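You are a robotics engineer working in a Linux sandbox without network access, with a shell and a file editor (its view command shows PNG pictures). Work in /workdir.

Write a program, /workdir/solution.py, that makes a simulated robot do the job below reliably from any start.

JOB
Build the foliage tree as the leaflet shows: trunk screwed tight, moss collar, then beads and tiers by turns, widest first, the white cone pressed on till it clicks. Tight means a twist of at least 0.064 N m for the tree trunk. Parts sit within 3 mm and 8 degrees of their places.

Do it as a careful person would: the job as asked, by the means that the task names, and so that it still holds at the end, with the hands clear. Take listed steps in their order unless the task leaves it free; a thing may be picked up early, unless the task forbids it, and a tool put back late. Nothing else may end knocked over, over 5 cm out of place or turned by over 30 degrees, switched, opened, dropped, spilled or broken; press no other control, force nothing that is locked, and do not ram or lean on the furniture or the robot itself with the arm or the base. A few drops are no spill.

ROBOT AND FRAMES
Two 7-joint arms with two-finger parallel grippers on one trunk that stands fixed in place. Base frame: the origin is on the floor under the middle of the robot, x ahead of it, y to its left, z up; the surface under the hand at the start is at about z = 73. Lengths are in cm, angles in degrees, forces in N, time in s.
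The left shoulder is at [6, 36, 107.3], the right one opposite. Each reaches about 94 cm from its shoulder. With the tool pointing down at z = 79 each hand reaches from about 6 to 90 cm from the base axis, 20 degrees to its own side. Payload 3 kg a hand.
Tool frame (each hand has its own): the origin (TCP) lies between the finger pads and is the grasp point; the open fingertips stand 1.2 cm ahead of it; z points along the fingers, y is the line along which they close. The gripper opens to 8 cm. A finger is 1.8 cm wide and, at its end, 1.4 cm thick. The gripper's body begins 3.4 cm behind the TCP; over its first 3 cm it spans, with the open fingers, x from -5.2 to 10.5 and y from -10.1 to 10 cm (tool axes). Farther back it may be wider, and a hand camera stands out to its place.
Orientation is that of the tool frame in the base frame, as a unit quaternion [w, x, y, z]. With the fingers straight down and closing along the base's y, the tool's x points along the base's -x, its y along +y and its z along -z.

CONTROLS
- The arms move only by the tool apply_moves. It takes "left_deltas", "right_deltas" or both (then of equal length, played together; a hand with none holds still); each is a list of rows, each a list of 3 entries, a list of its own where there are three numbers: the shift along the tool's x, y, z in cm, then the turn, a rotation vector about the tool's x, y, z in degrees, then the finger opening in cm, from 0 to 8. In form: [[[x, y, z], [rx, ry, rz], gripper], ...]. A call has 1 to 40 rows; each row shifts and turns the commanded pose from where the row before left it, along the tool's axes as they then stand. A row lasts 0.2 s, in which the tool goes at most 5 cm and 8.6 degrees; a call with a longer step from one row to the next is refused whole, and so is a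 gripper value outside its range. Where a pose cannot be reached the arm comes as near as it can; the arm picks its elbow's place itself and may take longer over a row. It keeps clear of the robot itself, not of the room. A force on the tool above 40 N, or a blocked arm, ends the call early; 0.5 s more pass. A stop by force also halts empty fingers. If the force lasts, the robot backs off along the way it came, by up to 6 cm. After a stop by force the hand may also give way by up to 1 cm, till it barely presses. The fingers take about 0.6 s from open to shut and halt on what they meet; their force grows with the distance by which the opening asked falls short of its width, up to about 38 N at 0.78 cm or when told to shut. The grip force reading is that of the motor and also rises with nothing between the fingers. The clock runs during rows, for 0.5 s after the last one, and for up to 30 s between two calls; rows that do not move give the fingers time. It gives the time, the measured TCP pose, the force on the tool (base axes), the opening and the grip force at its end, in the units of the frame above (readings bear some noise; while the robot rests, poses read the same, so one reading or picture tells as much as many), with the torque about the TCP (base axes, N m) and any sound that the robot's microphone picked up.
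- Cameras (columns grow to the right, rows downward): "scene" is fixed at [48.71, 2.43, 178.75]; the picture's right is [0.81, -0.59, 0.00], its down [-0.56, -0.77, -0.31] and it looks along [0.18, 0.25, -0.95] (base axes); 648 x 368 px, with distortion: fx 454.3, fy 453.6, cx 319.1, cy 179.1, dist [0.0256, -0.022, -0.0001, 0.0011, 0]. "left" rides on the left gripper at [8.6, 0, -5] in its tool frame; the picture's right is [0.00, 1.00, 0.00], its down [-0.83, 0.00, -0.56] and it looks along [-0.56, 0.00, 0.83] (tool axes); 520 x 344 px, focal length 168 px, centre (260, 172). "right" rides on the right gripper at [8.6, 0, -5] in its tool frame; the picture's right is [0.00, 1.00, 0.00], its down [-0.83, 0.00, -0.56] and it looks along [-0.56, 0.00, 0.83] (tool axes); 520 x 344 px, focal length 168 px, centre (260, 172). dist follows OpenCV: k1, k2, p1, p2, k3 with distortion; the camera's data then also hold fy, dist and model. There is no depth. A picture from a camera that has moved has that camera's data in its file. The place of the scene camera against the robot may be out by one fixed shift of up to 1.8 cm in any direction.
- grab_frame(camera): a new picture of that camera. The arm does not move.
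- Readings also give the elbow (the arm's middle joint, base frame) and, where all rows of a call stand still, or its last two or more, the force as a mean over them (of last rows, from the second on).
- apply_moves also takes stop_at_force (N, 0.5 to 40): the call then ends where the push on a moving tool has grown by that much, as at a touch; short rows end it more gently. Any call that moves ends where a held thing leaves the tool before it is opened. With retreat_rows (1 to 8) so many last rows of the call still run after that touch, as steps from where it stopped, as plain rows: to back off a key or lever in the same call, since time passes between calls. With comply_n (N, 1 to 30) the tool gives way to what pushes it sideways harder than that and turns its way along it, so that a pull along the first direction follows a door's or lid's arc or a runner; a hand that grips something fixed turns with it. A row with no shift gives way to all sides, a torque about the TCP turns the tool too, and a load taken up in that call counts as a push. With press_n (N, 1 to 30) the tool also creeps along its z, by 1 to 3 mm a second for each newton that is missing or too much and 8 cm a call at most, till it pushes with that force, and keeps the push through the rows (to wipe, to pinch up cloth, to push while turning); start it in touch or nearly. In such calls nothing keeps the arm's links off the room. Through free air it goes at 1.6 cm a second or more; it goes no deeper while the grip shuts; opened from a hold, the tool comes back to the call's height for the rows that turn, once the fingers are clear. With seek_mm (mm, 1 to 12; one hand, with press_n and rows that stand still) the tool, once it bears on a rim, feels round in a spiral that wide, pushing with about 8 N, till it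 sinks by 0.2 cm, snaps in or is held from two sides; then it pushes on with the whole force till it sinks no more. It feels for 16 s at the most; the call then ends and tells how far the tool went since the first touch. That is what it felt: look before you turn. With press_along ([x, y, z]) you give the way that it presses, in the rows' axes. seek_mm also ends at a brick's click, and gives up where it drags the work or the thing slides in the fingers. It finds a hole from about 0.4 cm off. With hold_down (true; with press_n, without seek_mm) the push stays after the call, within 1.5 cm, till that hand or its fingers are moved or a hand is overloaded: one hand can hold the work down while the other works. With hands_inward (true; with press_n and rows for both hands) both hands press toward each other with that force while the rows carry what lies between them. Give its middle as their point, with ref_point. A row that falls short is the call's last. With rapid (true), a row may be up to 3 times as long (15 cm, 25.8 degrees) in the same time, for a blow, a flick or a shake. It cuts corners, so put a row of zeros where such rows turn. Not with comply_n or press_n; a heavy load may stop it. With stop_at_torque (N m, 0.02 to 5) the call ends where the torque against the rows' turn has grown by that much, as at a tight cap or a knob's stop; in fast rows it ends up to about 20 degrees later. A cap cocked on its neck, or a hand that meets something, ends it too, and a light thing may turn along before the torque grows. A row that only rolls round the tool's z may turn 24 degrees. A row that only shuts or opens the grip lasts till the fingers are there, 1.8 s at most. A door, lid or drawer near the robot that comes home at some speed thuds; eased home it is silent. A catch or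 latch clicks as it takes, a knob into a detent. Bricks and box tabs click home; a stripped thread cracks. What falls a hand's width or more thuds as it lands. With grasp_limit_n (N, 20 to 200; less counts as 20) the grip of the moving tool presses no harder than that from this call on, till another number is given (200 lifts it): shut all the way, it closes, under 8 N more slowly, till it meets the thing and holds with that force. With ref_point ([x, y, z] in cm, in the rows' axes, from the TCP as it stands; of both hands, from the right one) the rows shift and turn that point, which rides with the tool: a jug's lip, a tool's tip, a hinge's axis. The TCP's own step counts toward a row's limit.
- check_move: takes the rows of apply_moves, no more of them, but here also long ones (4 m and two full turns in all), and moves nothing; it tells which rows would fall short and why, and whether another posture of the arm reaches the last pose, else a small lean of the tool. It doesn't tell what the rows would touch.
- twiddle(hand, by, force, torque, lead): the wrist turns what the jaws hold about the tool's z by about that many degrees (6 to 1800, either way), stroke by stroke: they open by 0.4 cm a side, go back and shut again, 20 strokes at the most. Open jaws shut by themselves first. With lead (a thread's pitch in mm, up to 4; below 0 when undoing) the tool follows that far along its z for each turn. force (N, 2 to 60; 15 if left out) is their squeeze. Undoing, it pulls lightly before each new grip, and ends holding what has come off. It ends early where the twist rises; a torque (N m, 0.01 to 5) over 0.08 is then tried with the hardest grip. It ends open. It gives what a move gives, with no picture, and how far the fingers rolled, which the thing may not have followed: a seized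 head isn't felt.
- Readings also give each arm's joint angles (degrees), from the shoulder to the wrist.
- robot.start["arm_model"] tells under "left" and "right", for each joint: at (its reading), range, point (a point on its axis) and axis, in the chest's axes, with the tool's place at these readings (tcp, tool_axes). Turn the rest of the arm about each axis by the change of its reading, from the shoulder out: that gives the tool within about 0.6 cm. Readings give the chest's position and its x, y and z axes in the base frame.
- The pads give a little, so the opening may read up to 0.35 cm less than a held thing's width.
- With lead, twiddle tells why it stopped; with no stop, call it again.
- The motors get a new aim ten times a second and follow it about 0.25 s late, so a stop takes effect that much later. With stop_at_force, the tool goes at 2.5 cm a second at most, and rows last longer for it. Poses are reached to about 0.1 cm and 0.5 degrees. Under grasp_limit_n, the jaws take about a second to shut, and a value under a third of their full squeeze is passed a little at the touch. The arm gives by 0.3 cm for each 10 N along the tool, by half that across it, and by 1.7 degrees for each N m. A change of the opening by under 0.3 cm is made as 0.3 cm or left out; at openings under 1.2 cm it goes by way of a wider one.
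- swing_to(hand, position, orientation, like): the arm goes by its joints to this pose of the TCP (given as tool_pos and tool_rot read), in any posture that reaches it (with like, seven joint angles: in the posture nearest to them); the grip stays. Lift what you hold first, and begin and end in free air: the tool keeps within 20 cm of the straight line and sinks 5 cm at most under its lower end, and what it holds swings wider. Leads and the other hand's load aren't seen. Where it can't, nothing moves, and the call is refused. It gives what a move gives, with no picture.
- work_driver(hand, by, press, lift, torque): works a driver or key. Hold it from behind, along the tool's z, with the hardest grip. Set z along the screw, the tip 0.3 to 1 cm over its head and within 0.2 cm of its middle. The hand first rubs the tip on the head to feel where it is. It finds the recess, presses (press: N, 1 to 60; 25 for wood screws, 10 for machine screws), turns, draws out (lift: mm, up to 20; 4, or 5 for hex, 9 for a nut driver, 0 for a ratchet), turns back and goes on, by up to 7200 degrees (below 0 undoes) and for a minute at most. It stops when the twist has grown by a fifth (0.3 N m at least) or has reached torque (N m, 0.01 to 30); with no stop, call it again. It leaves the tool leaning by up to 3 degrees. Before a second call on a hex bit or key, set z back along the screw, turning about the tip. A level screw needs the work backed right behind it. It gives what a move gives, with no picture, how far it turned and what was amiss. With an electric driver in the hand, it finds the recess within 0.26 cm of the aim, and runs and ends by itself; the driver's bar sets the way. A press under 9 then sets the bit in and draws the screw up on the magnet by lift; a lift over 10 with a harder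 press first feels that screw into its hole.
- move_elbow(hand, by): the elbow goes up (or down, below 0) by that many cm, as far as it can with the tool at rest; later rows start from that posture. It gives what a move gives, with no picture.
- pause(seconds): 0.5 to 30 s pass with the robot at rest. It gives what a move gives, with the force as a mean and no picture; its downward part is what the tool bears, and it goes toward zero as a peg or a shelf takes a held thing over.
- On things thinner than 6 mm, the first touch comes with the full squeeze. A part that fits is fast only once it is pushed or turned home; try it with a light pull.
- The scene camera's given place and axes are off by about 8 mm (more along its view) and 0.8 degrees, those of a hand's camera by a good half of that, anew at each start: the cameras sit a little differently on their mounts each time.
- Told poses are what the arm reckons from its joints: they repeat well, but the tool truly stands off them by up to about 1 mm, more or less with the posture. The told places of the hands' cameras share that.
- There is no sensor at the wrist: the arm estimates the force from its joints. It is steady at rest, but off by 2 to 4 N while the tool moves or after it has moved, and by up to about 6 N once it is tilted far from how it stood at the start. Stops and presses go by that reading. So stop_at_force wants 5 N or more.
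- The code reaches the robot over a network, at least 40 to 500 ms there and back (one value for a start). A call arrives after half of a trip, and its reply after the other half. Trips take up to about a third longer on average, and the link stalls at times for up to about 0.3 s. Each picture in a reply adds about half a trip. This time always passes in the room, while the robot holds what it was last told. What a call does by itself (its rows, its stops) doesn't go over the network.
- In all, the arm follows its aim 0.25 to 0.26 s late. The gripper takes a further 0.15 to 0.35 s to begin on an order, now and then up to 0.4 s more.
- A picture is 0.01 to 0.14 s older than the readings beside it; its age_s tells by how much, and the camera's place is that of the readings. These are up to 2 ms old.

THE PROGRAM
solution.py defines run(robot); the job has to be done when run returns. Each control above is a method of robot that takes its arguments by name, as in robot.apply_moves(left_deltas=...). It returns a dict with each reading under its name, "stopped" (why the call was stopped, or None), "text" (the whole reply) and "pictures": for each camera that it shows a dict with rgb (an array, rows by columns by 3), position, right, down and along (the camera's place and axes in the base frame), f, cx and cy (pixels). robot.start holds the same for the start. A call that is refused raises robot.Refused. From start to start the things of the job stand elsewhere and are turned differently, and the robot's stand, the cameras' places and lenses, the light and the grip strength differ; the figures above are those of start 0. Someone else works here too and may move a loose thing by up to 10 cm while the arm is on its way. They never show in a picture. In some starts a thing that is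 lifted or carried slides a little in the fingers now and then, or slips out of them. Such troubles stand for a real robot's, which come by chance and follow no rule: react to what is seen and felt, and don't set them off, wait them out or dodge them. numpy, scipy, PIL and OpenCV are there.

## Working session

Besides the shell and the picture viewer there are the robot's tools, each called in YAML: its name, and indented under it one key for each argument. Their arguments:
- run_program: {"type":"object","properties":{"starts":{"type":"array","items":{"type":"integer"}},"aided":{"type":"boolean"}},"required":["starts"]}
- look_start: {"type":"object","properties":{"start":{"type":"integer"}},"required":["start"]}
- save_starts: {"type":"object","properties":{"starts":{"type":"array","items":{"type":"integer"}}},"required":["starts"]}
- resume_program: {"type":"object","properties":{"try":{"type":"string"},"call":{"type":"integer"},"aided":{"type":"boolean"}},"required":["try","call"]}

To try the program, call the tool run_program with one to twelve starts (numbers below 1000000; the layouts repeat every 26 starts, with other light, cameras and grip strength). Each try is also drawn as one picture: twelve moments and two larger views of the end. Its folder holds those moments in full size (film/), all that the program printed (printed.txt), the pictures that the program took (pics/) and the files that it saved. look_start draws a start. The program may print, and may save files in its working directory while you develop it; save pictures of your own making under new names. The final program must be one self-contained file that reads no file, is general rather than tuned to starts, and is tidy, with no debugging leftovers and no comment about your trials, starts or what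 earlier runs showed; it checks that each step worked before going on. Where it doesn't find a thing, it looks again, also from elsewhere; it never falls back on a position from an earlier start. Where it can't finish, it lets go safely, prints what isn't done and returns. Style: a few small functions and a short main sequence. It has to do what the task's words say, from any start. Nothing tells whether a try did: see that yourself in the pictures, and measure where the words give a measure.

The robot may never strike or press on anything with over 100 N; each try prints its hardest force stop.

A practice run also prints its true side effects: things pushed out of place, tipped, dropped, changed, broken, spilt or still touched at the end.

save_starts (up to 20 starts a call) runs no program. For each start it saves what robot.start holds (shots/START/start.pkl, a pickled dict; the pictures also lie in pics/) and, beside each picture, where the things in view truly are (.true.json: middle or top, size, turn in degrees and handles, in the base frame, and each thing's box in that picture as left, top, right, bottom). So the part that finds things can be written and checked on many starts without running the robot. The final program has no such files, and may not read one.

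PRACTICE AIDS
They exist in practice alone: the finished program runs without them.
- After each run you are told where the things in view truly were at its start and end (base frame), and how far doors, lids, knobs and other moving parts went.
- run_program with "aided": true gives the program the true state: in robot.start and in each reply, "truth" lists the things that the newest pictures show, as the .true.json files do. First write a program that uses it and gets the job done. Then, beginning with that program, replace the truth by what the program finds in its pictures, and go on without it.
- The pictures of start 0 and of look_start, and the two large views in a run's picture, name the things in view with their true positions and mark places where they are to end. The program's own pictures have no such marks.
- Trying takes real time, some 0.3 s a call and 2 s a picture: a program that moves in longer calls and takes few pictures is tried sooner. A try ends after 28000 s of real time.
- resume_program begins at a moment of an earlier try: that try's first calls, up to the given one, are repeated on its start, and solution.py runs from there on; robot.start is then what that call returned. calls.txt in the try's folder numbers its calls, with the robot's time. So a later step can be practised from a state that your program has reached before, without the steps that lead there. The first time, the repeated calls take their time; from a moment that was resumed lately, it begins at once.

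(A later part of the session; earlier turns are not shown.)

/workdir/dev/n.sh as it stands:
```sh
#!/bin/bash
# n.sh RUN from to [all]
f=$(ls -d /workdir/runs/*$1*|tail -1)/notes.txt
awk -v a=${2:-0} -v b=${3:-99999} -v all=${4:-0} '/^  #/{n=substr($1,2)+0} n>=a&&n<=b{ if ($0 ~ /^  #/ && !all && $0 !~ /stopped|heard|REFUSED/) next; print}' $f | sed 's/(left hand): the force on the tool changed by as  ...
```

run_program:
  starts: [0,1,2,3,4,5,113,114,115,117,118,119]
  aided: true

```text
start 0: the program ran to its end; ended at 1813 s after 904 calls; force stops 0; side effects: none; picture: runs/018_start0/film.png
truly, at the start (base frame, cm): moss collar middle [67.2, 40.0, 74.6], turned -90.0 degrees; spacer bead middle [79.7, 33.3, 74.7], turned -90.0 degrees; widest tier middle [82.7, 58.0, 75.2], turned -90.0 degrees; spacer bead middle [79.6, 27.5, 74.7], turned -90.0 degrees; wide tier middle [83.7, -3.5, 74.9], turned -90.0 degrees; spacer bead middle [79.7, 21.7, 74.7], turned -90.0 degrees; middle tier middle [81.7, 11.3, 75.2], turned -90.0 degrees; spacer bead middle [70.2, 9.0, 74.7], turned -90.0 degrees; narrow tier middle [79.7, 42.7, 74.9], turned -90.0 degrees; spacer bead middle [72.3, 3.0, 74.7], turned -90.0 degrees; narrowest tier middle [69.2, 50.0, 75.2], turned -90.0 degrees; tree trunk middle [67.7, 16.0, 81.7], turned -90.0 degrees; white cone topper middle [85.4, 30.5, 76.2], turned -90.0 degrees; concrete tree base middle [67.7, 27.5, 76.8], turned -90.0 degrees
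truly, at the end (base frame, cm): moss collar middle [67.6, 27.5, 78.6], turned 161.0 degrees; widest tier middle [67.6, 27.5, 80.5], turned -114.0 degrees; wide tier middle [67.7, 27.5, 83.4], turned -18.0 degrees; middle tier middle [67.7, 27.6, 85.7], turned -78.0 degrees; narrow tier middle [67.7, 27.5, 88.6], turned 161.0 degrees; narrowest tier middle [67.7, 27.5, 90.9], turned -121.0 degrees; white cone topper middle [67.7, 27.5, 94.4], turned -28.0 degrees; concrete tree base middle [67.7, 27.5, 76.8], turned -96.0 degrees
[213] TEST DROP trunk [67.61 16.   84.72]
[218] Setback: test drop
[799] Setback: the narrowest tier has gone from its place
[904] The tree is built.

start 1: the program ran to its end; ended at 1932 s after 867 calls; force stops 0; side effects: none; picture: runs/018_start1/film.png
truly, at the start (base frame, cm): moss collar middle [67.2, 40.0, 74.6], turned -90.0 degrees; spacer bead middle [79.7, 33.3, 74.7], turned -90.0 degrees; widest tier middle [82.7, 58.0, 75.2], turned -90.0 degrees; spacer bead middle [79.6, 27.5, 74.7], turned -90.0 degrees; wide tier middle [83.7, -3.5, 74.9], turned -90.0 degrees; spacer bead middle [79.7, 21.7, 74.7], turned -90.0 degrees; middle tier middle [81.7, 11.3, 75.2], turned -90.0 degrees; spacer bead middle [70.2, 9.0, 74.7], turned -90.0 degrees; narrow tier middle [79.7, 42.7, 74.9], turned -90.0 degrees; spacer bead middle [72.3, 3.0, 74.7], turned -90.0 degrees; narrowest tier middle [69.2, 50.0, 75.2], turned -90.0 degrees; tree trunk middle [67.7, 16.0, 81.7], turned -90.0 degrees; white cone topper middle [85.4, 30.5, 76.2], turned -90.0 degrees; concrete tree base middle [67.7, 27.5, 76.8], turned -90.0 degrees
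truly, at the end (base frame, cm): moss collar middle [67.6, 27.5, 78.6], turned 159.0 degrees; widest tier middle [67.7, 27.5, 80.5], turned -132.0 degrees; wide tier middle [67.7, 27.5, 83.4], turned -19.0 degrees; middle tier middle [67.7, 27.5, 85.7], turned -68.0 degrees; narrow tier middle [67.7, 27.5, 88.6], turned 159.0 degrees; narrowest tier middle [67.6, 27.5, 90.9], turned -112.0 degrees; white cone topper middle [67.7, 27.5, 94.4], turned -146.0 degrees; concrete tree base middle [67.7, 27.5, 76.8], turned -90.0 degrees
[212] TEST DROP trunk [68.5  26.69 86.91]
[217] Setback: test drop
[867] The tree is built.

start 2: the program ran to its end; ended at 1231 s after 624 calls; force stops 0; side effects: none; picture: runs/018_start2/film.png
truly, at the start (base frame, cm): moss collar middle [67.2, 40.0, 74.6], turned -90.0 degrees; spacer bead middle [79.7, 33.3, 74.7], turned -90.0 degrees; widest tier middle [82.7, 58.0, 75.2], turned -90.0 degrees; spacer bead middle [79.6, 27.5, 74.7], turned -90.0 degrees; wide tier middle [83.7, -3.5, 74.9], turned -90.0 degrees; spacer bead middle [79.7, 21.7, 74.7], turned -90.0 degrees; middle tier middle [81.7, 11.3, 75.2], turned -90.0 degrees; spacer bead middle [70.2, 9.0, 74.7], turned -90.0 degrees; narrow tier middle [79.7, 42.7, 74.9], turned -90.0 degrees; spacer bead middle [72.3, 3.0, 74.7], turned -90.0 degrees; narrowest tier middle [69.2, 50.0, 75.2], turned -90.0 degrees; tree trunk middle [67.7, 16.0, 81.7], turned -90.0 degrees; white cone topper middle [85.4, 30.5, 76.2], turned -90.0 degrees
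truly, at the end (base frame, cm): moss collar middle [71.5, 35.8, 74.6], turned -91.0 degrees; spacer bead middle [65.3, 65.0, 74.7], turned -42.0 degrees; widest tier middle [82.7, 58.0, 75.2], turned -90.0 degrees; spacer bead middle [65.4, 57.6, 74.7], turned 55.0 degrees; wide tier middle [83.7, -3.5, 74.9], turned -90.0 degrees; spacer bead middle [65.4, 3.5, 74.7], turned -168.0 degrees; middle tier middle [81.7, 11.3, 75.2], turned -90.0 degrees; spacer bead middle [70.2, 9.0, 74.7], turned -90.0 degrees; narrow tier middle [79.7, 42.7, 74.9], turned -90.0 degrees; spacer bead middle [72.3, 3.0, 74.7], turned -90.0 degrees; narrowest tier middle [69.2, 50.0, 75.2], turned -90.0 degrees; tree trunk middle [78.6, 17.1, 74.9], turned 143.0 degrees; white cone topper middle [65.4, -3.9, 76.2], turned -54.0 degrees; concrete tree base middle [67.7, 27.5, 76.8], turned -90.0 degrees
[47] Setback: the moss collar has gone from its place
[118] TEST DROP bead [79.62 21.63 83.24]
[123] Setback: test drop
[256] TEST DROP white cone [65.35 -4.03 89.98]
[261] Setback: test drop
[291] TEST DROP trunk [67.74 26.39 87.06]
[296] Setback: test drop
[327] Setback: the trunk is out of the hand's reach
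[345] Setback: the bead has gone from its place
[377] Setback: the trunk is out of the hand's reach
[408] Setback: the trunk is out of the hand's reach
[426] Setback: the trunk has gone from its place
[458] Setback: the trunk is out of the hand's reach
[489] Setback: the trunk is out of the hand's reach
[507] Setback: the trunk has gone from its place
[539] Setback: the trunk is out of the hand's reach
[570] Setback: the trunk is out of the hand's reach
[588] Setback: the trunk has gone from its place
[620] Setback: the trunk is out of the hand's reach
[624] Not done (the trunk is out of the hand's reach): trunk, moss collar, bead, widest tier, bead, wide tier, bead, middle tier, bead, narrow tier, bead, narrowest tier, white cone.

start 3: the program ran to its end; ended at 1247 s after 721 calls; force stops 0; side effects: none; picture: runs/018_start3/film.png
truly, at the start (base frame, cm): moss collar middle [67.2, 40.0, 74.6], turned -90.0 degrees; spacer bead middle [79.7, 33.3, 74.7], turned -90.0 degrees; widest tier middle [82.7, 58.0, 75.2], turned -90.0 degrees; spacer bead middle [79.6, 27.5, 74.7], turned -90.0 degrees; wide tier middle [83.7, -3.5, 74.9], turned -90.0 degrees; spacer bead middle [79.7, 21.7, 74.7], turned -90.0 degrees; middle tier middle [81.7, 11.3, 75.2], turned -90.0 degrees; spacer bead middle [70.2, 9.0, 74.7], turned -90.0 degrees; narrow tier middle [79.7, 42.7, 74.9], turned -90.0 degrees; spacer bead middle [72.3, 3.0, 74.7], turned -90.0 degrees; narrowest tier middle [69.2, 50.0, 75.2], turned -90.0 degrees; tree trunk middle [67.7, 16.0, 81.7], turned -90.0 degrees; white cone topper middle [85.4, 30.5, 76.2], turned -90.0 degrees; concrete tree base middle [67.7, 27.5, 76.8], turned -90.0 degrees; tree board middle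 [76.2, 27.5, 75.0], turned -90.0 degrees
truly, at the end (base frame, cm): moss collar middle [67.7, 27.6, 92.0], turned -115.0 degrees; spacer bead middle [68.0, 63.8, 74.7], turned -66.0 degrees; widest tier middle [82.7, 58.0, 75.2], turned -90.0 degrees; spacer bead middle [65.1, 57.7, 74.7], turned -151.0 degrees; wide tier middle [83.7, -3.5, 74.9], turned -90.0 degrees; spacer bead middle [65.1, 3.8, 74.7], turned -174.0 degrees; middle tier middle [81.7, 11.3, 75.2], turned -90.0 degrees; spacer bead middle [70.2, 9.0, 74.7], turned -90.0 degrees; narrow tier middle [79.7, 42.7, 74.9], turned -90.0 degrees; spacer bead middle [72.3, 3.0, 74.7], turned -90.0 degrees; narrowest tier middle [69.2, 50.0, 75.2], turned -90.0 degrees; tree trunk middle [67.7, 27.5, 85.7], turned -96.0 degrees; white cone topper middle [65.0, -3.8, 76.2], turned -65.0 degrees; concrete tree base middle [67.7, 27.5, 76.8], turned -101.0 degrees
[47] Setback: the moss collar has gone from its place
[340] TEST DROP moss collar [67.73 27.88 99.46]
[345] Setback: test drop
[375] Setback: the moss collar is not in sight
[394] Setback: the moss collar is not in sight
[413] Setback: the moss collar is not in sight
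[432] Setback: the moss collar is not in sight
[451] Setback: the moss collar is not in sight
[470] Setback: the moss collar is not in sight
[489] Setback: the moss collar is not in sight
[508] Setback: the moss collar is not in sight
[527] Setback: the moss collar is not in sight
[546] Setback: the moss collar is not in sight
[565] Setback: the moss collar is not in sight
[584] Setback: the moss collar is not in sight
[603] Setback: the moss collar is not in sight
[622] Setback: the moss collar is not in sight
[641] Setback: the moss collar is not in sight
[660] Setback: the moss collar is not in sight
[679] Setback: the moss collar is not in sight
[698] Setback: the moss collar is not in sight
[717] Setback: the moss collar is not in sight
[721] Not done (the moss collar is not in sight): moss collar, bead, widest tier, bead, wide tier, bead, middle tier, bead, narrow tier, bead, narrowest tier, white cone.

start 4: the program ran to its end; ended at 2562 s after 1206 calls; force stops 0; side effects: none; picture: runs/018_start4/film.png
truly, at the start (base frame, cm): moss collar middle [67.2, 40.0, 74.6], turned -90.0 degrees; spacer bead middle [79.7, 33.3, 74.7], turned -90.0 degrees; widest tier middle [82.7, 58.0, 75.2], turned -90.0 degrees; spacer bead middle [79.6, 27.5, 74.7], turned -90.0 degrees; wide tier middle [83.7, -3.5, 74.9], turned -90.0 degrees; spacer bead middle [79.7, 21.7, 74.7], turned -90.0 degrees; middle tier middle [81.7, 11.3, 75.2], turned -90.0 degrees; spacer bead middle [70.2, 9.0, 74.7], turned -90.0 degrees; narrow tier middle [79.7, 42.7, 74.9], turned -90.0 degrees; spacer bead middle [72.3, 3.0, 74.7], turned -90.0 degrees; narrowest tier middle [69.2, 50.0, 75.2], turned -90.0 degrees; tree trunk middle [67.7, 16.0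, 81.7], turned -90.0 degrees; white cone topper middle [85.4, 30.5, 76.2], turned -90.0 degrees; concrete tree base middle [67.7, 27.5, 76.8], turned -90.0 degrees; tree board middle [76.2, 27.5, 75.0], turned -90.0 degrees
truly, at the end (base frame, cm): moss collar middle [67.6, 27.4, 78.6], turned 161.0 degrees; spacer bead middle [77.0, 14.6, 75.1], turned -147.0 degrees; widest tier middle [82.7, 58.0, 75.2], turned -90.0 degrees; spacer bead middle [66.1, 58.6, 74.7], turned 166.0 degrees; wide tier middle [83.7, -3.5, 74.9], turned -90.0 degrees; spacer bead middle [66.1, 0.0, 74.7], turned -141.0 degrees; middle tier middle [81.7, 11.3, 75.2], turned -90.0 degrees; spacer bead middle [70.2, 9.0, 74.7], turned -90.0 degrees; narrow tier middle [79.7, 42.7, 74.9], turned -90.0 degrees; spacer bead middle [72.3, 3.0, 74.7], turned -90.0 degrees; narrowest tier middle [69.2, 50.0, 75.2], turned -90.0 degrees; tree trunk middle [67.6, 27.4, 85.7], turned -88.0 degrees; white cone topper middle [66.0, 7.5, 76.2], turned -52.0 degrees; concrete tree base middle [67.6, 27.4, 76.8], turned -93.0 degrees
[140] Setback: stopped (left hand): the held thing left the tool; the commanded pose is now the measured one
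[170] TEST DROP white cone [85.35 30.57 94.26]
[175] Setback: test drop
[270] Setback: the bead is out of the hand's reach
[333] TEST DROP moss collar [67.15 40.03 89.51]
[338] Setback: test drop
[434] Setback: the bead is out of the hand's reach
[473] Setback: the bead is out of the hand's reach
[512] Setback: the bead is out of the hand's reach
[551] Setback: the bead is out of the hand's reach
[590] Setback: the bead is out of the hand's reach
[629] Setback: the bead is out of the hand's reach
[663] Setback: the fingers landed on something by the bead
[703] Setback: the bead is out of the hand's reach
[742] Setback: the bead is out of the hand's reach
[781] Setback: the bead is out of the hand's reach
[820] Setback: the bead is out of the hand's reach
[859] Setback: the bead is out of the hand's reach
[898] Setback: the bead is out of the hand's reach
[937] Setback: the bead is out of the hand's reach
[976] Setback: the bead is out of the hand's reach
[1015] Setback: the bead is out of the hand's reach
[1049] Setback: the fingers landed on something by the bead
[1089] Setback: the bead is out of the hand's reach
[1128] Setback: the bead is out of the hand's reach
[1162] Setback: the fingers landed on something by the bead
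[1202] Setback: the bead is out of the hand's reach
[1206] Not done (the bead is out of the hand's reach): bead, widest tier, bead, wide tier, bead, middle tier, bead, narrow tier, bead, narrowest tier, white cone.

start 5: the program ran to its end; ended at 1245 s after 759 calls; force stops 0; side effects: none; picture: runs/018_start5/film.png
truly, at the start (base frame, cm): moss collar middle [67.2, 40.0, 74.6], turned -90.0 degrees; spacer bead middle [79.7, 33.3, 74.7], turned -90.0 degrees; widest tier middle [82.7, 58.0, 75.2], turned -90.0 degrees; spacer bead middle [79.6, 27.5, 74.7], turned -90.0 degrees; wide tier middle [83.7, -3.5, 74.9], turned -90.0 degrees; spacer bead middle [79.7, 21.7, 74.7], turned -90.0 degrees; middle tier middle [81.7, 11.3, 75.2], turned -90.0 degrees; spacer bead middle [70.2, 9.0, 74.7], turned -90.0 degrees; narrow tier middle [79.7, 42.7, 74.9], turned -90.0 degrees; spacer bead middle [72.3, 3.0, 74.7], turned -90.0 degrees; narrowest tier middle [69.2, 50.0, 75.2], turned -90.0 degrees; tree trunk middle [67.7, 16.0, 81.7], turned -90.0 degrees; white cone topper middle [85.4, 30.5, 76.2], turned -90.0 degrees; concrete tree base middle [67.7, 27.5, 76.8], turned -90.0 degrees; tree board middle [76.2, 27.5, 75.0], turned -90.0 degrees
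truly, at the end (base frame, cm): moss collar middle [67.6, 27.5, 78.6], turned 157.0 degrees; spacer bead middle [65.3, 4.0, 74.7], turned -54.0 degrees; widest tier middle [82.7, 58.0, 75.2], turned -90.0 degrees; spacer bead middle [65.4, -3.4, 74.7], turned -18.0 degrees; wide tier middle [83.7, -3.5, 74.9], turned -90.0 degrees; spacer bead middle [71.3, -6.6, 74.7], turned 31.0 degrees; middle tier middle [81.7, 11.3, 75.2], turned -90.0 degrees; spacer bead middle [67.7, 27.4, 79.7], turned 21.0 degrees; narrow tier middle [79.7, 42.7, 74.9], turned -90.0 degrees; spacer bead middle [72.3, 3.0, 74.7], turned -90.0 degrees; narrowest tier middle [69.2, 50.0, 75.2], turned -90.0 degrees; tree trunk middle [67.7, 27.4, 85.7], turned -74.0 degrees; white cone topper middle [78.6, 35.4, 75.1], turned 75.0 degrees; concrete tree base middle [67.7, 27.4, 76.8], turned -92.0 degrees
[76] TEST DROP bead [65.21  3.92 96.86]
[81] Setback: test drop
[181] TEST DROP white cone [85.45 30.4  95.89]
[186] Setback: test drop
[340] TEST DROP bead [67.76 27.82 99.54]
[345] Setback: test drop
[375] Setback: the widest tier is not in sight
[394] Setback: the widest tier is not in sight
[413] Setback: the widest tier is not in sight
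[432] Setback: the widest tier is not in sight
[451] Setback: the widest tier is not in sight
[470] Setback: the widest tier is not in sight
[489] Setback: the widest tier is not in sight
[508] Setback: the widest tier is not in sight
[527] Setback: the widest tier is not in sight
[546] Setback: the widest tier is not in sight
[565] Setback: the widest tier is not in sight
[584] Setback: the widest tier is not in sight
[603] Setback: the widest tier is not in sight
[622] Setback: the widest tier is not in sight
[641] Setback: the widest tier is not in sight
[660] Setback: the widest tier is not in sight
[679] Setback: the widest tier is not in sight
[698] Setback: the widest tier is not in sight
[717] Setback: the widest tier is not in sight
[736] Setback: the widest tier is not in sight
[755] Setback: the widest tier is not in sight
[759] Not done (the widest tier is not in sight): widest tier, bead, wide tier, bead, middle tier, bead, narrow tier, bead, narrowest tier, white cone.

start 113: the program ran to its end; ended at 1882 s after 838 calls; force stops 0; side effects: none; picture: runs/018_start113/film.png
truly, at the start (base frame, cm): moss collar middle [67.2, 40.0, 74.6], turned -90.0 degrees; spacer bead middle [79.7, 33.3, 74.7], turned -90.0 degrees; widest tier middle [82.7, 58.0, 75.2], turned -90.0 degrees; spacer bead middle [79.6, 27.5, 74.7], turned -90.0 degrees; wide tier middle [83.7, -3.5, 74.9], turned -90.0 degrees; spacer bead middle [79.7, 21.7, 74.7], turned -90.0 degrees; middle tier middle [81.7, 11.3, 75.2], turned -90.0 degrees; spacer bead middle [70.2, 9.0, 74.7], turned -90.0 degrees; narrow tier middle [79.7, 42.7, 74.9], turned -90.0 degrees; spacer bead middle [72.3, 3.0, 74.7], turned -90.0 degrees; narrowest tier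 middle [69.2, 50.0, 75.2], turned -90.0 degrees; tree trunk middle [67.7, 16.0, 81.7], turned -90.0 degrees; white cone topper middle [85.4, 30.5, 76.2], turned -90.0 degrees; concrete tree base middle [67.7, 27.5, 76.8], turned -90.0 degrees
truly, at the end (base frame, cm): moss collar middle [67.7, 27.4, 78.6], turned 160.0 degrees; widest tier middle [67.7, 27.4, 80.5], turned -116.0 degrees; wide tier middle [67.6, 27.4, 83.4], turned -18.0 degrees; middle tier middle [67.6, 27.4, 85.7], turned -78.0 degrees; narrow tier middle [67.6, 27.5, 88.6], turned 160.0 degrees; narrowest tier middle [67.7, 27.4, 90.9], turned -108.0 degrees; white cone topper middle [67.7, 27.4, 94.4], turned 54.0 degrees; concrete tree base middle [67.7, 27.4, 76.8], turned -96.0 degrees
[838] The tree is built.

start 114: the program ran to its end; ended at 1873 s after 915 calls; force stops 0; side effects: none; picture: runs/018_start114/film.png
truly, at the start (base frame, cm): moss collar middle [67.2, 40.0, 74.6], turned -90.0 degrees; spacer bead middle [79.7, 33.3, 74.7], turned -90.0 degrees; widest tier middle [82.7, 58.0, 75.2], turned -90.0 degrees; spacer bead middle [79.6, 27.5, 74.7], turned -90.0 degrees; wide tier middle [83.7, -3.5, 74.9], turned -90.0 degrees; spacer bead middle [79.7, 21.7, 74.7], turned -90.0 degrees; middle tier middle [81.7, 11.3, 75.2], turned -90.0 degrees; spacer bead middle [70.2, 9.0, 74.7], turned -90.0 degrees; narrow tier middle [79.7, 42.7, 74.9], turned -90.0 degrees; spacer bead middle [72.3, 3.0, 74.7], turned -90.0 degrees; narrowest tier middle [69.2, 50.0, 75.2], turned -90.0 degrees; tree trunk middle [67.7, 16.0, 81.7], turned -90.0 degrees; white cone topper middle [85.4, 30.5, 76.2], turned -90.0 degrees; concrete tree base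 middle [67.7, 27.5, 76.8], turned -90.0 degrees; tree board middle [76.2, 27.5, 75.0], turned -90.0 degrees
truly, at the end (base frame, cm): moss collar middle [67.5, 27.3, 78.6], turned 9.0 degrees; widest tier middle [67.4, 27.3, 80.5], turned -114.0 degrees; wide tier middle [67.5, 27.3, 83.4], turned -18.0 degrees; middle tier middle [67.4, 27.2, 85.7], turned -78.0 degrees; narrow tier middle [67.4, 27.3, 88.6], turned 159.0 degrees; narrowest tier middle [67.4, 27.2, 90.9], turned -103.0 degrees; white cone topper middle [67.4, 27.3, 94.4], turned -75.0 degrees; concrete tree base middle [67.4, 27.3, 76.8], turned -97.0 degrees
[112] Setback: stopped (left hand): the held thing left the tool; the commanded pose is now the measured one
[281] Setback: stopped (left hand): the held thing left the tool; the commanded pose is now the measured one
[558] Setback: stopped in row 7 (left hand): the held thing left the tool; the commanded pose is now the measured one
[915] The tree is built.

start 115: the program ran to its end; ended at 2910 s after 1464 calls; force stops 0; side effects: none; picture: runs/018_start115/film.png
truly, at the start (base frame, cm): moss collar middle [67.2, 40.0, 74.6], turned -90.0 degrees; spacer bead middle [79.7, 33.3, 74.7], turned -90.0 degrees; widest tier middle [82.7, 58.0, 75.2], turned -90.0 degrees; spacer bead middle [79.6, 27.5, 74.7], turned -90.0 degrees; wide tier middle [83.7, -3.5, 74.9], turned -90.0 degrees; spacer bead middle [79.7, 21.7, 74.7], turned -90.0 degrees; middle tier middle [81.7, 11.3, 75.2], turned -90.0 degrees; spacer bead middle [70.2, 9.0, 74.7], turned -90.0 degrees; narrow tier middle [79.7, 42.7, 74.9], turned -90.0 degrees; spacer bead middle [72.3, 3.0, 74.7], turned -90.0 degrees; narrowest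 tier middle [69.2, 50.0, 75.2], turned -90.0 degrees; tree trunk middle [67.7, 16.0, 81.7], turned -90.0 degrees; white cone topper middle [85.4, 30.5, 76.2], turned -90.0 degrees; concrete tree base middle [67.7, 27.5, 76.8], turned -90.0 degrees
truly, at the end (base frame, cm): moss collar middle [67.6, 27.4, 78.6], turned 156.0 degrees; spacer bead middle [80.7, 41.7, 76.1], turned -109.0 degrees; widest tier middle [67.6, 27.4, 80.5], turned -113.0 degrees; spacer bead middle [67.7, 27.4, 87.4], turned 66.0 degrees; wide tier middle [67.6, 27.4, 83.4], turned -17.0 degrees; middle tier middle [67.6, 27.4, 85.7], turned -76.0 degrees; narrow tier middle [80.5, 43.3, 74.9], turned -93.0 degrees; narrowest tier middle [69.2, 50.0, 75.2], turned -90.0 degrees; tree trunk middle [67.7, 27.4, 85.7], turned -80.0 degrees; white cone topper middle [64.5, -2.2, 75.1], turned -124.0 degrees; concrete tree base middle [67.7, 27.4, 76.8], turned -91.0 degrees
[141] Setback: it found no way there; nothing moved
[661] Setback: the fingers landed on something by the narrow tier
[768] Setback: the narrow tier does not go on
[822] Setback: the fingers missed the narrow tier
[858] Setback: the fingers missed the narrow tier
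[894] Setback: the fingers missed the narrow tier
[930] Setback: the fingers missed the narrow tier
[968] Setback: the fingers missed the narrow tier
[1004] Setback: the fingers missed the narrow tier
[1040] Setback: the fingers missed the narrow tier
[1078] Setback: the fingers missed the narrow tier
[1114] Setback: the fingers missed the narrow tier
[1150] Setback: the fingers missed the narrow tier
[1186] Setback: the fingers missed the narrow tier
[1222] Setback: the fingers missed the narrow tier
[1258] Setback: the fingers missed the narrow tier
[1296] Setback: the fingers missed the narrow tier
[1332] Setback: the fingers missed the narrow tier
[1368] Setback: the fingers missed the narrow tier
[1404] Setback: the fingers missed the narrow tier
[1440] Setback: the fingers missed the narrow tier
[1460] Setback: the narrow tier is not in sight
[1464] Not done (the narrow tier is not in sight): narrow tier, bead, narrowest tier, white cone.

start 117: the program ran to its end; ended at 4524 s after 2268 calls; force stops 0; side effects: none; picture: runs/018_start117/film.png
truly, at the start (base frame, cm): moss collar middle [67.2, 40.0, 74.6], turned -90.0 degrees; spacer bead middle [79.7, 33.3, 74.7], turned -90.0 degrees; widest tier middle [82.7, 58.0, 75.2], turned -90.0 degrees; spacer bead middle [79.6, 27.5, 74.7], turned -90.0 degrees; wide tier middle [83.7, -3.5, 74.9], turned -90.0 degrees; spacer bead middle [79.7, 21.7, 74.7], turned -90.0 degrees; middle tier middle [81.7, 11.3, 75.2], turned -90.0 degrees; spacer bead middle [70.2, 9.0, 74.7], turned -90.0 degrees; narrow tier middle [79.7, 42.7, 74.9], turned -90.0 degrees; spacer bead middle [72.3, 3.0, 74.7], turned -90.0 degrees; narrowest tier middle [69.2, 50.0, 75.2], turned -90.0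 degrees; tree trunk middle [67.7, 16.0, 81.7], turned -90.0 degrees; white cone topper middle [85.4, 30.5, 76.2], turned -90.0 degrees; concrete tree base middle [67.7, 27.5, 76.8], turned -90.0 degrees
truly, at the end (base frame, cm): moss collar middle [67.7, 27.4, 78.6], turned -150.0 degrees; widest tier middle [67.8, 27.4, 80.5], turned -130.0 degrees; wide tier middle [67.7, 27.4, 83.4], turned -18.0 degrees; middle tier middle [67.8, 27.4, 85.7], turned -78.0 degrees; narrow tier middle [67.8, 27.4, 88.6], turned 163.0 degrees; narrowest tier middle [67.8, 27.4, 90.9], turned -114.0 degrees; tree trunk middle [67.7, 27.4, 85.7], turned -86.0 degrees; white cone topper middle [64.3, -6.9, 75.1], turned -56.0 degrees; concrete tree base middle [67.7, 27.4, 76.8], turned -91.0 degrees
[814] Setback: the white cone finds no footing
[871] Setback: the white cone finds no footing
[928] Setback: the white cone finds no footing
[985] Setback: the white cone finds no footing
[1104] Setback: the white cone does not go on
[1161] Setback: the fingers landed on something by the white cone
[1254] Setback: the white cone does not go on
[1309] Setback: the fingers landed on something by the white cone
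[1344] Setback: the fingers landed on something by the white cone
[1441] Setback: the white cone does not go on
[1502] Setback: the white cone finds no footing
[1619] Setback: the white cone does not go on
[1734] Setback: the white cone does not go on
[1793] Setback: the white cone finds no footing
[1848] Setback: the fingers landed on something by the white cone
[1943] Setback: the white cone does not go on
[2058] Setback: the white cone does not go on
[2117] Setback: the white cone finds no footing
[2176] Setback: the white cone finds no footing
[2229] Setback: the fingers landed on something by the white cone
[2264] Setback: the fingers landed on something by the white cone
[2268] Not done (the fingers landed on something by the white cone): white cone.

start 118: the program ran to its end; ended at 2428 s after 1351 calls; force stops 0; side effects: none; picture: runs/018_start118/film.png
truly, at the start (base frame, cm): moss collar middle [67.2, 40.0, 74.6], turned -90.0 degrees; spacer bead middle [79.7, 33.3, 74.7], turned -90.0 degrees; widest tier middle [82.7, 58.0, 75.2], turned -90.0 degrees; spacer bead middle [79.6, 27.5, 74.7], turned -90.0 degrees; wide tier middle [83.7, -3.5, 74.9], turned -90.0 degrees; spacer bead middle [79.7, 21.7, 74.7], turned -90.0 degrees; middle tier middle [81.7, 11.3, 75.2], turned -90.0 degrees; spacer bead middle [70.2, 9.0, 74.7], turned -90.0 degrees; narrow tier middle [79.7, 42.7, 74.9], turned -90.0 degrees; spacer bead middle [72.3, 3.0, 74.7], turned -90.0 degrees; narrowest tier middle [69.2, 50.0, 75.2], turned -90.0 degrees; tree trunk middle [67.7, 16.0, 81.7], turned -90.0 degrees; white cone topper middle [85.4, 30.5, 76.2], turned -90.0 degrees; concrete tree base middle [67.7, 27.5, 76.8], turned -90.0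 degrees; tree board middle [76.2, 27.5, 75.0], turned -90.0 degrees
truly, at the end (base frame, cm): moss collar middle [67.8, 27.5, 78.6], turned 160.0 degrees; widest tier middle [67.6, 27.5, 80.5], turned -113.0 degrees; wide tier middle [67.6, 27.5, 83.4], turned -18.0 degrees; middle tier middle [67.6, 27.5, 85.7], turned -78.0 degrees; narrow tier middle [67.6, 27.5, 88.6], turned 161.0 degrees; narrowest tier middle [67.6, 27.5, 90.9], turned -114.0 degrees; white cone topper middle [67.7, 27.5, 94.4], turned 105.0 degrees; concrete tree base middle [67.7, 27.5, 76.8], turned -90.0 degrees
[888] Setback: the white cone does not go on
[1003] Setback: the white cone does not go on
[1112] Setback: the white cone does not go on
[1221] Setback: the white cone does not go on
[1351] The tree is built.

start 119: the program ran to its end; ended at 2140 s after 1196 calls; force stops 0; side effects: none; picture: runs/018_start119/film.png
truly, at the start (base frame, cm): moss collar middle [67.2, 40.0, 74.6], turned -90.0 degrees; spacer bead middle [79.7, 33.3, 74.7], turned -90.0 degrees; widest tier middle [82.7, 58.0, 75.2], turned -90.0 degrees; spacer bead middle [79.6, 27.5, 74.7], turned -90.0 degrees; wide tier middle [83.7, -3.5, 74.9], turned -90.0 degrees; spacer bead middle [79.7, 21.7, 74.7], turned -90.0 degrees; middle tier middle [81.7, 11.3, 75.2], turned -90.0 degrees; spacer bead middle [70.2, 9.0, 74.7], turned -90.0 degrees; narrow tier middle [79.7, 42.7, 74.9], turned -90.0 degrees; spacer bead middle [72.3, 3.0, 74.7], turned -90.0 degrees; narrowest tier middle [69.2, 50.0, 75.2], turned -90.0 degrees; tree trunk middle [67.7, 16.0, 81.7], turned -90.0 degrees; white cone topper middle [85.4, 30.5, 76.2], turned -90.0 degrees; concrete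 tree base middle [67.7, 27.5, 76.8], turned -90.0 degrees; tree board middle [76.2, 27.5, 75.0], turned -90.0 degrees
truly, at the end (base frame, cm): moss collar middle [67.8, 27.5, 78.6], turned -167.0 degrees; widest tier middle [67.7, 27.6, 80.5], turned -114.0 degrees; wide tier middle [67.7, 27.6, 83.4], turned -20.0 degrees; middle tier middle [67.7, 27.6, 85.7], turned -78.0 degrees; narrow tier middle [67.7, 27.6, 88.6], turned 156.0 degrees; narrowest tier middle [67.7, 27.6, 90.9], turned -114.0 degrees; tree trunk middle [67.7, 27.5, 85.7], turned -72.0 degrees; white cone topper middle [55.8, -6.3, 74.0], turned -79.0 degrees; concrete tree base middle [67.7, 27.5, 76.8], turned -91.0 degrees
[179] Setback: stopped in row 4 (left hand): the held thing left the tool; the commanded pose is now the measured one
[812] Setback: the white cone is not in sight
[831] Setback: the white cone is not in sight
[850] Setback: the white cone is not in sight
[869] Setback: the white cone is not in sight
[888] Setback: the white cone is not in sight
[907] Setback: the white cone is not in sight
[926] Setback: the white cone is not in sight
[945] Setback: the white cone is not in sight
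[964] Setback: the white cone is not in sight
[983] Setback: the white cone is not in sight
[1002] Setback: the white cone is not in sight
[1021] Setback: the white cone is not in sight
[1040] Setback: the white cone is not in sight
[1059] Setback: the white cone is not in sight
[1078] Setback: the white cone is not in sight
[1097] Setback: the white cone is not in sight
[1116] Setback: the white cone is not in sight
[1135] Setback: the white cone is not in sight
[1154] Setback: the white cone is not in sight
[1173] Setback: the white cone is not in sight
[1192] Setback: the white cone is not in sight
[1196] Not done (the white cone is not in sight): white cone.
```

```bash
cd /workdir; cat dev/m6.out | cut -c1-1500; echo; W=210 dev/n.sh 018_start117 140 200 | grep -v SURVEY; echo ...; W=210 dev/n.sh 018_start117 770 835 1 | grep -v "pause"
```

```text
{'at': [1.84, -32.14, 0.01, 145.48, 0.02, 66.65, 1.82], 'range': [[-164.0, 164.0], [-99.0, 99.0], [-164.0, 164.0], [6.0, 174.0], [-164.0, 164.0], [-33.0, 179.0], [-209.0, 119.0]], 'point': [[6.0, 36.0, 0.0], [6.0, 36.0, 0.0], [-10.8, 36.54, 26.76], [-3.82, 36.31, 31.15], [34.69, 35.07, 23.51], [34.69, 35.07, 23.51], [43.48, 34.79, 12.81]], 'axis': [[0.0, 0.0, -1.0], [0.032, 0.9995, 0.0], [0.5317, -0.017, -0.8468], [0.0322, 0.9995, 0.0001], [-0.9177, 0.0295, 0.3962], [0.032, 0.9995, -0.0003], [-0.0002, 0.0003, 1.0]], 'slides': [False, False, False, False, False, False, False], 'tcp': [43.49, 34.79, 2.81], 'tool_axes': [[-1.0, 0.0003, -0.0001], [0.0003, 1.0, -0.0003], [0.0002, -0.0003, -1.0]]}
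Setback: left the tool
Setback: left the tool
left wide tier [[85.52 -7.01 74.4 ]
 [85.52 -7.01 75.8 ]] 113 0 [('wide tier', array([85.52, -7.01, 74.4 ]), array([0., 0., 1.])), ('middle tier', array([81.76, 11.74, 75.  ]), array([0., 0., 1.])), ('narrow tier', array([79.51, 42.49, 74.4 ]), array([0., 0., 1.])), ('narrowest tier', array([69.51, 49.99, 74.9 ]), array([0., 0., 1.])), ('bead', array([66.01, 60.24, 74.1 ]), array([0., 0., 1.])), ('bead', array([72.26,  3.99, 74.1 ]), array([0., 0., 1.])), ('bead', array([65.26, -0.76, 74.1 ]), array([0., 0., 1.])), ('white cone', array([64.51, -4.51, 74.1 ]), array([0., 0., 1.]))] [-0.89  0.    0.45 50.77] [76.13 27.49  0.  ] [15.88 40.75]
right wide tier [[85.51 -7.   74.4 ]
 [85.51 -7.   75.8 ]] 68 45 [('wide tier', array([85.52, -7.01, 74.4 ]), array([0., 0., 1.])), ('middle tier', array([81.76, 11.74, 75.  ]), array([0., 0., 1.])), ('narrow tier', array([79.51, 42.49, 74.4 ]), array([0., 0., 1.])), ('narrowest tier', array([69.51, 49.99, 74.9 ]), array([0., 0., 1.])), ('bead', array([66.01, 60.24, 74.1 ]), array([0., 0., 1.])), ('bead', array([72.26,  3.99, 74.1 ]), array([0., 0., 1.])), ('bead', array([65.26, -0.76, 74.1 ]), array([0., 0., 1.])), ('white cone', array([64.51, -4.51, 74.1 ]), array([0., 0., 1.]))] [-0.89  0.    0.45 50.77] [76.13 27.49  0.  ] [15.88 40.75]

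FIT survey/find_trunk trunk pic33 score 0.61 foot [67.76 15.88 74.03] moved [-0.1   0.25  0.  ] axis [0. 0. 1.] err [ 0.06 -0.12] top 0.03 tilt 0
FIT examine white cone pic35 score 0.63 foot [85.41 30.58 74.03] moved [ 0.3  -0.05  0.  ] axis [0. 0. 1.] err [0.01 0.08] top -0.07 tilt 0
EXAMINED white cone [85.41 30.58 74.03] [0. 0. 1.] err [0.01 0.08] top -0.07 tilt 0
CHOOSE white cone [85.41 30.58 74.03] -> [66.24 -7.25 74.03] room 3.1 z [ 0.09  0.15 -0.98] q [   9.   53.   -5.   45.   -5.   78. -114.]
FIT relocate/take white cone pic36 score 0.66 foot [85.38 30.59 74.03] moved [-0.03  0.02  0.  ] axis [0. 0. 1.] err [-0.02  0.09] top -0.07 tilt 0
FIT survey/find_trunk trunk pic39 score 0.61 foot [67.75 15.86 74.03] moved [-0.11 -0.01  0.  ] axis [0. 0. 1.] err [ 0.05 -0.14] top 0.03 tilt 0
FIT examine trunk pic41 score 0.65 foot [67.73 16.07 74.03] moved [-0.02  0.21  0.  ] axis [0. 0. 1.] err [0.03 0.07] top 0.03 tilt 0
EXAMINED trunk [67.73 16.07 74.03] [0. 0. 1.] err [0.03 0.07] top 0.03 tilt 0
CHOOSE trunk [67.73 16.07 74.03] -> [67.86 27.88 78.03] room 11.8 z [ 0.  0. -1.] q [  18.   19.   -0.   99.    0.   62. -126.]
...
  #771 1715s apply fetch/mount_part/lower [67.89, 27.48, 96.04] gap 2.5 F [1.2, -1.1, -0.7] q [7, 16, 1, 118, -3, 36, -170] 
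  #773 1720s apply fetch/mount_part/lower [67.88, 27.53, 93.0] gap 2.5 F [0.6, -0.8, 0.0] q [7, 19, 1, 118, -3, 33, -170] 
LOWERED narrowest tier [67.8  27.52 90.83] goal [67.76 27.51 90.83]
  #774 1721s apply fetch/release [67.88, 27.53, 93.0] gap 4.39 F [0.4, -0.9, 0.0] q [7, 19, 1, 118, -3, 33, -170] 
  #775 1722s apply fetch/release [67.8, 27.48, 98.94] gap 4.39 F [0.3, 0.1, -0.8] q [6, 13, 2, 117, -3, 40, -170] 
  #776 1724s apply inspect/look_closely [67.79, 27.49, 103.12] gap 8.01 F [1.5, -0.5, -0.3] q [6, 10, 2, 114, -2, 45, -170] 
  #777 1725s swing inspect/look_closely [66.65, 31.61, 102.98] gap 8.01 F [0.1, 0.1, -0.8] q [3, 6, 1, 122, -2, 37, -174] 
  #778 1728s apply inspect/look_closely [66.82, 31.41, 97.16] gap 8.01 F [-0.1, -0.6, -0.1] q [3, 12, 1, 124, -3, 29, -173] 
  #781 1734s apply inspect/look_closely [66.63, 23.45, 97.06] gap 8.01 F [1.5, 0.5, -1.5] q [9, 13, 3, 122, -7, 30, -163] 
FIT inspect/sight_trunk trunk pic138 score 0.60 foot [68.38 27.5  78.03] moved [ 0.62 -0.01  0.  ] axis [0. 0. 1.] err [0.68 0.1 ] top -0.07 tilt 0
INSPECTED done 12 base [68.38 27.5 ]
  #784 1737s apply survey/look_down [66.65, 23.48, 103.01] gap 8.01 F [1.6, -0.1, -1.7] q [8, 8, 4, 119, -6, 38, -164] 
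  #785 1738s swing survey/look_down [63.22, 27.75, 103.02] gap 8.01 F [0.2, -0.4, 0.6] q [6, -1, 1, 138, -14, 14, -160] 
  #788 1742s swing survey/look_down [63.23, 50.62, 102.99] gap 8.01 F [-0.1, -1.8, -1.0] q [-4, 1, -10, 136, 6, 13, -187] 
  #791 1746s swing survey/look_down [63.22, 4.96, 103.04] gap 8.01 F [0.4, -0.5, -0.1] q [17, 11, 13, 118, -36, 29, -122] 
SURVEY done=12 pic141 widest ti(67.9,27.9):0.65 white con(63.6,-8.9):0.85
  #794 1749s swing examine/look_closely [62.56, -4.87, 103.05] gap 8.01 F [1.4, 0.0, -0.9] q [27, 23, 12, 97, -18, 50, -132] 
  #795 1758s apply examine/look_closely [62.59, -4.95, 82.0] gap 8.01 F [-0.4, -1.7, -0.3] q [29, 42, 8, 100, -28, 29, -122] 
  #798 1764s apply examine/look_closely [62.55, -12.93, 82.06] gap 8.01 F [1.1, 0.6, -0.3] q [35, 50, 9, 85, -28, 38, -120] 
FIT examine white cone pic143 score 0.42 foot [63.14 -8.97 74.03] moved [-0.48 -0.09  0.  ] axis [0. 0. 1.] err [-0.46  1.13] top 1.53 tilt 95
FIT examine white cone pic143 score 0.58 foot [63.07 -8.86 72.92] moved [-0.55  0.01 -1.11] axis [ 0.29 -0.    0.96] err [0.08 1.23] top 0.24 tilt 95
FIT examine white cone pic143 score 0.39 foot [ 62.73 -10.52  72.81] moved [-0.65 -1.1  -2.27] axis [0.15 0.93 0.32] err [-0.56  1.54] top -2.53 tilt 95
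FIT examine white cone pic143 score 0.46 foot [62.47 -9.65 75.85] moved [-1.22 -0.18  0.77] axis [0.02 1.   0.05] err [-1.1   2.54] top -0.63 tilt 95
FIT examine white cone pic143 score 0.42 foot [64.01 -9.07 74.92] moved [ 0.03  0.28 -0.16] axis [-0.56  0.8   0.22] err [-0.76  2.71] top -0.87 tilt 95
FIT examine white cone pic143 score 0.47 foot [64.05 -8.74 75.11] moved [-0.12  0.37  0.03] axis [-0.88  0.26 -0.39] err [-1.41  1.91] top -1.59 tilt 95
FIT examine white cone pic143 score 0.47 foot [64.22 -8.61 75.02] moved [ 0.01  0.19 -0.06] axis [-0.95 -0.02 -0.3 ] err [-1.38  1.44] top -1.68 tilt 95
FIT examine white cone pic143 score 0.44 foot [63.19 -8.74 74.02] moved [-0.9  -0.23 -1.06] axis [-0.78 -0.54 -0.31] err [-2.05  0.22] top -2.68 tilt 95
FIT examine white cone pic143 score 0.58 foot [63.71 -8.07 75.06] moved [-0.14  0.25 -0.02] axis [ 0.01 -1.    0.06] err [ 0.13 -0.06] top -1.37 tilt 95
FIT examine white cone pic143 score 0.63 foot [63.72 -7.96 75.26] moved [0.18 0.32 0.18] axis [ 0.   -1.   -0.07] err [0.13 0.04] top -1.44 tilt 95
FIT examine white cone pic143 score 0.52 foot [63.4  -8.22 74.71] moved [ 0.15  0.17 -0.37] axis [ 0.27 -0.89  0.36] err [ 0.36 -0.  ] top -0.48 tilt 95
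FIT examine white cone pic143 score 0.37 foot [61.96 -9.41 75.84] moved [-1.1  -0.77  0.76] axis [ 0.86 -0.49  0.16] err [ 0.16 -0.34] top -0.19 tilt 95
FIT examine white cone pic143 score 0.33 foot [62.83 -8.64 74.64] moved [-0.19  0.31 -0.44] axis [ 0.99 -0.06  0.08] err [1.32 1.34] top -1.72 tilt 95
FIT examine white cone pic143 score 0.30 foot [62.15 -9.64 76.13] moved [-0.99 -0.4   1.05] axis [0.82 0.56 0.13] err [0.27 1.64] top -0.03 tilt 95
EXAMINED white cone [63.72 -7.96 75.08] [ 0. -1.  0.] err [0.13 0.04] top -1.62 tilt 95
CHOOSE white cone [63.72 -7.96 75.08] -> [68.38 27.5  92.03] room 5.6 z [-0.    0.17 -0.98] q [ 43.  44.  -5.  58.  -4.  84. -50.]
  #801 1768s apply fetch/take [62.49, -12.89, 103.06] gap 8.01 F [0.4, -0.3, -0.7] q [33, 33, 13, 82, -21, 57, -127] 
  #802 1771s swing fetch/take [63.73, -9.58, 103.0] gap 8.01 F [2.1, -1.1, 0.3] q [41, 44, -2, 59, -7, 84, -49] 
  #803 1781s apply fetch/take [63.63, -9.52, 80.11] gap 8.01 F [0.8, -0.5, 0.7] q [42, 57, -2, 69, -6, 60, -46] 
FIT fetch/take white cone pic144 score 0.68 foot [63.68 -7.87 75.08] moved [-0.05  0.09  0.  ] axis [ 0. -1.  0.] err [0.08 0.13] top -1.62 tilt 95
  #806 1785s apply fetch/take [63.68, -9.43, 76.86] gap 3.69 F [1.8, 0.8, 0.6] q [41, 61, -2, 67, -7, 58, -46] 
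  #808 1788s apply fetch/take [63.67, -9.42, 75.61] gap 3.69 F [1.9, -0.2, 0.2] q [41, 62, -2, 66, -7, 58, -46] 
  #809 1789s apply fetch/take [63.67, -9.41, 75.59] gap 2.0 F [1.7, -0.1, 0.0] q [41, 63, -2, 66, -6, 59, -46] 
  #810 1792s apply fetch/mount_part/carry [63.58, -9.52, 103.08] gap 2.0 F [1.0, -0.7, -1.9] q [42, 44, -3, 58, -5, 85, -49] 
  #811 1796s swing fetch/mount_part/carry [68.68, 27.93, 102.99] gap 2.0 F [1.6, -1.3, 1.4] q [-12, 56, 4, 56, 56, 125, -126] 
  #812 1799s apply fetch/mount_part/carry [69.3, 27.37, 96.74] gap 2.0 F [2.3, 0.1, 1.5] q [-11, 63, 4, 52, 54, 124, -128] 
  #814 1804s apply tch/mount_part/touch_off [69.36, 27.4, 94.25] gap 2.0 F [1.9, -0.5, 4.6] q [-11, 66, 5, 50, 53, 123, -129] 
PRINT Setback: the white cone finds no footing
  #815 1805s apply recover/set_down/carry [69.34, 27.34, 102.86] gap 2.0 F [1.4, 0.7, 0.6] q [-11, 58, 3, 52, 58, 126, -124] 
  #816 1809s swing recover/set_down/carry [63.17, -9.32, 103.02] gap 2.0 F [0.1, -0.5, -1.4] q [46, 39, -7, 67, -5, 78, -69] 
  #817 1819s apply recover/set_down/carry [63.19, -9.31, 80.05] gap 2.0 F [1.5, -0.4, 0.2] q [44, 55, -5, 74, -6, 55, -66] 
  #819 1824s apply recover/set_down [63.17, -9.25, 75.68] gap 2.0 F [0.6, -0.2, 1.2] q [44, 60, -5, 72, -6, 52, -65] 
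  #820 1826s apply recover/set_down/release [63.17, -9.26, 75.7] gap 3.48 F [0.8, 0.1, 1.2] q [44, 60, -5, 72, -6, 52, -65] 
  #821 1827s apply recover/set_down/release [63.16, -9.22, 81.66] gap 3.48 F [0.8, -1.3, -0.2] q [43, 53, -4, 75, -7, 56, -65] 
  #822 1828s apply recover/release [63.16, -9.23, 81.65] gap 8.01 F [0.7, -1.5, -0.5] q [43, 53, -4, 75, -7, 56, -65] 
  #823 1830s apply recover/release [63.19, -9.21, 87.65] gap 8.01 F [1.4, -0.2, -0.9] q [43, 47, -4, 76, -7, 61, -66] 
  #824 1831s apply free_tip/straddle [63.17, -9.3, 103.04] gap 8.01 F [2.0, -0.2, -0.7] q [44, 39, -5, 67, -6, 78, -68] 
  #825 1834s swing free_tip/straddle [68.34, 27.53, 103.02] gap 8.01 F [1.7, -2.5, 0.0] q [8, 16, -1, 104, 0, 61, 8] 
  #826 1837s apply free_tip/straddle [68.41, 27.48, 98.38] gap 4.29 F [1.2, -0.2, 1.0] q [8, 19, -1, 106, 0, 55, 8] 
  #828 1842s apply free_tip/straddle [68.42, 27.48, 93.95] gap 4.29 F [0.7, -0.2, 0.5] q [8, 22, -1, 108, 0, 49, 8] 
  #829 1843s apply free_tip [68.42, 27.48, 93.95] gap 1.2 F [0.8, -0.4, 0.3] q [8, 22, -1, 108, 0, 49, 8] 
  #830 1844s apply free_tip [68.42, 27.48, 93.95] gap 3.51 F [0.7, -0.2, 0.6] q [8, 22, -1, 108, 0, 49, 8] 
  #831 1846s apply free_tip/release [68.42, 27.48, 93.95] gap 4.89 F [0.7, 0.0, 0.4] q [8, 22, -1, 108, 0, 49, 8] 
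  #832 1847s apply free_tip/release [68.41, 27.5, 99.88] gap 4.89 F [1.6, -0.3, -0.9] q [8, 18, -1, 106, 0, 57, 8] 
  #833 1848s apply inspect/look_closely [68.43, 27.49, 103.1] gap 8.01 F [1.5, 0.1, -0.7] q [8, 16, -1, 103, 0, 61, 8] 
  #834 1854s swing inspect/look_closely [67.37, 31.48, 102.99] gap 8.01 F [2.2, -1.1, -0.6] q [-1, 7, 6, 120, -3, 38, -174] 
  #835 1855s apply inspect/look_closely [67.3, 31.53, 101.12] gap 8.01 F [2.4, -0.6, 0.3] q [4, 9, 0, 121, -2, 35, -174] 
```

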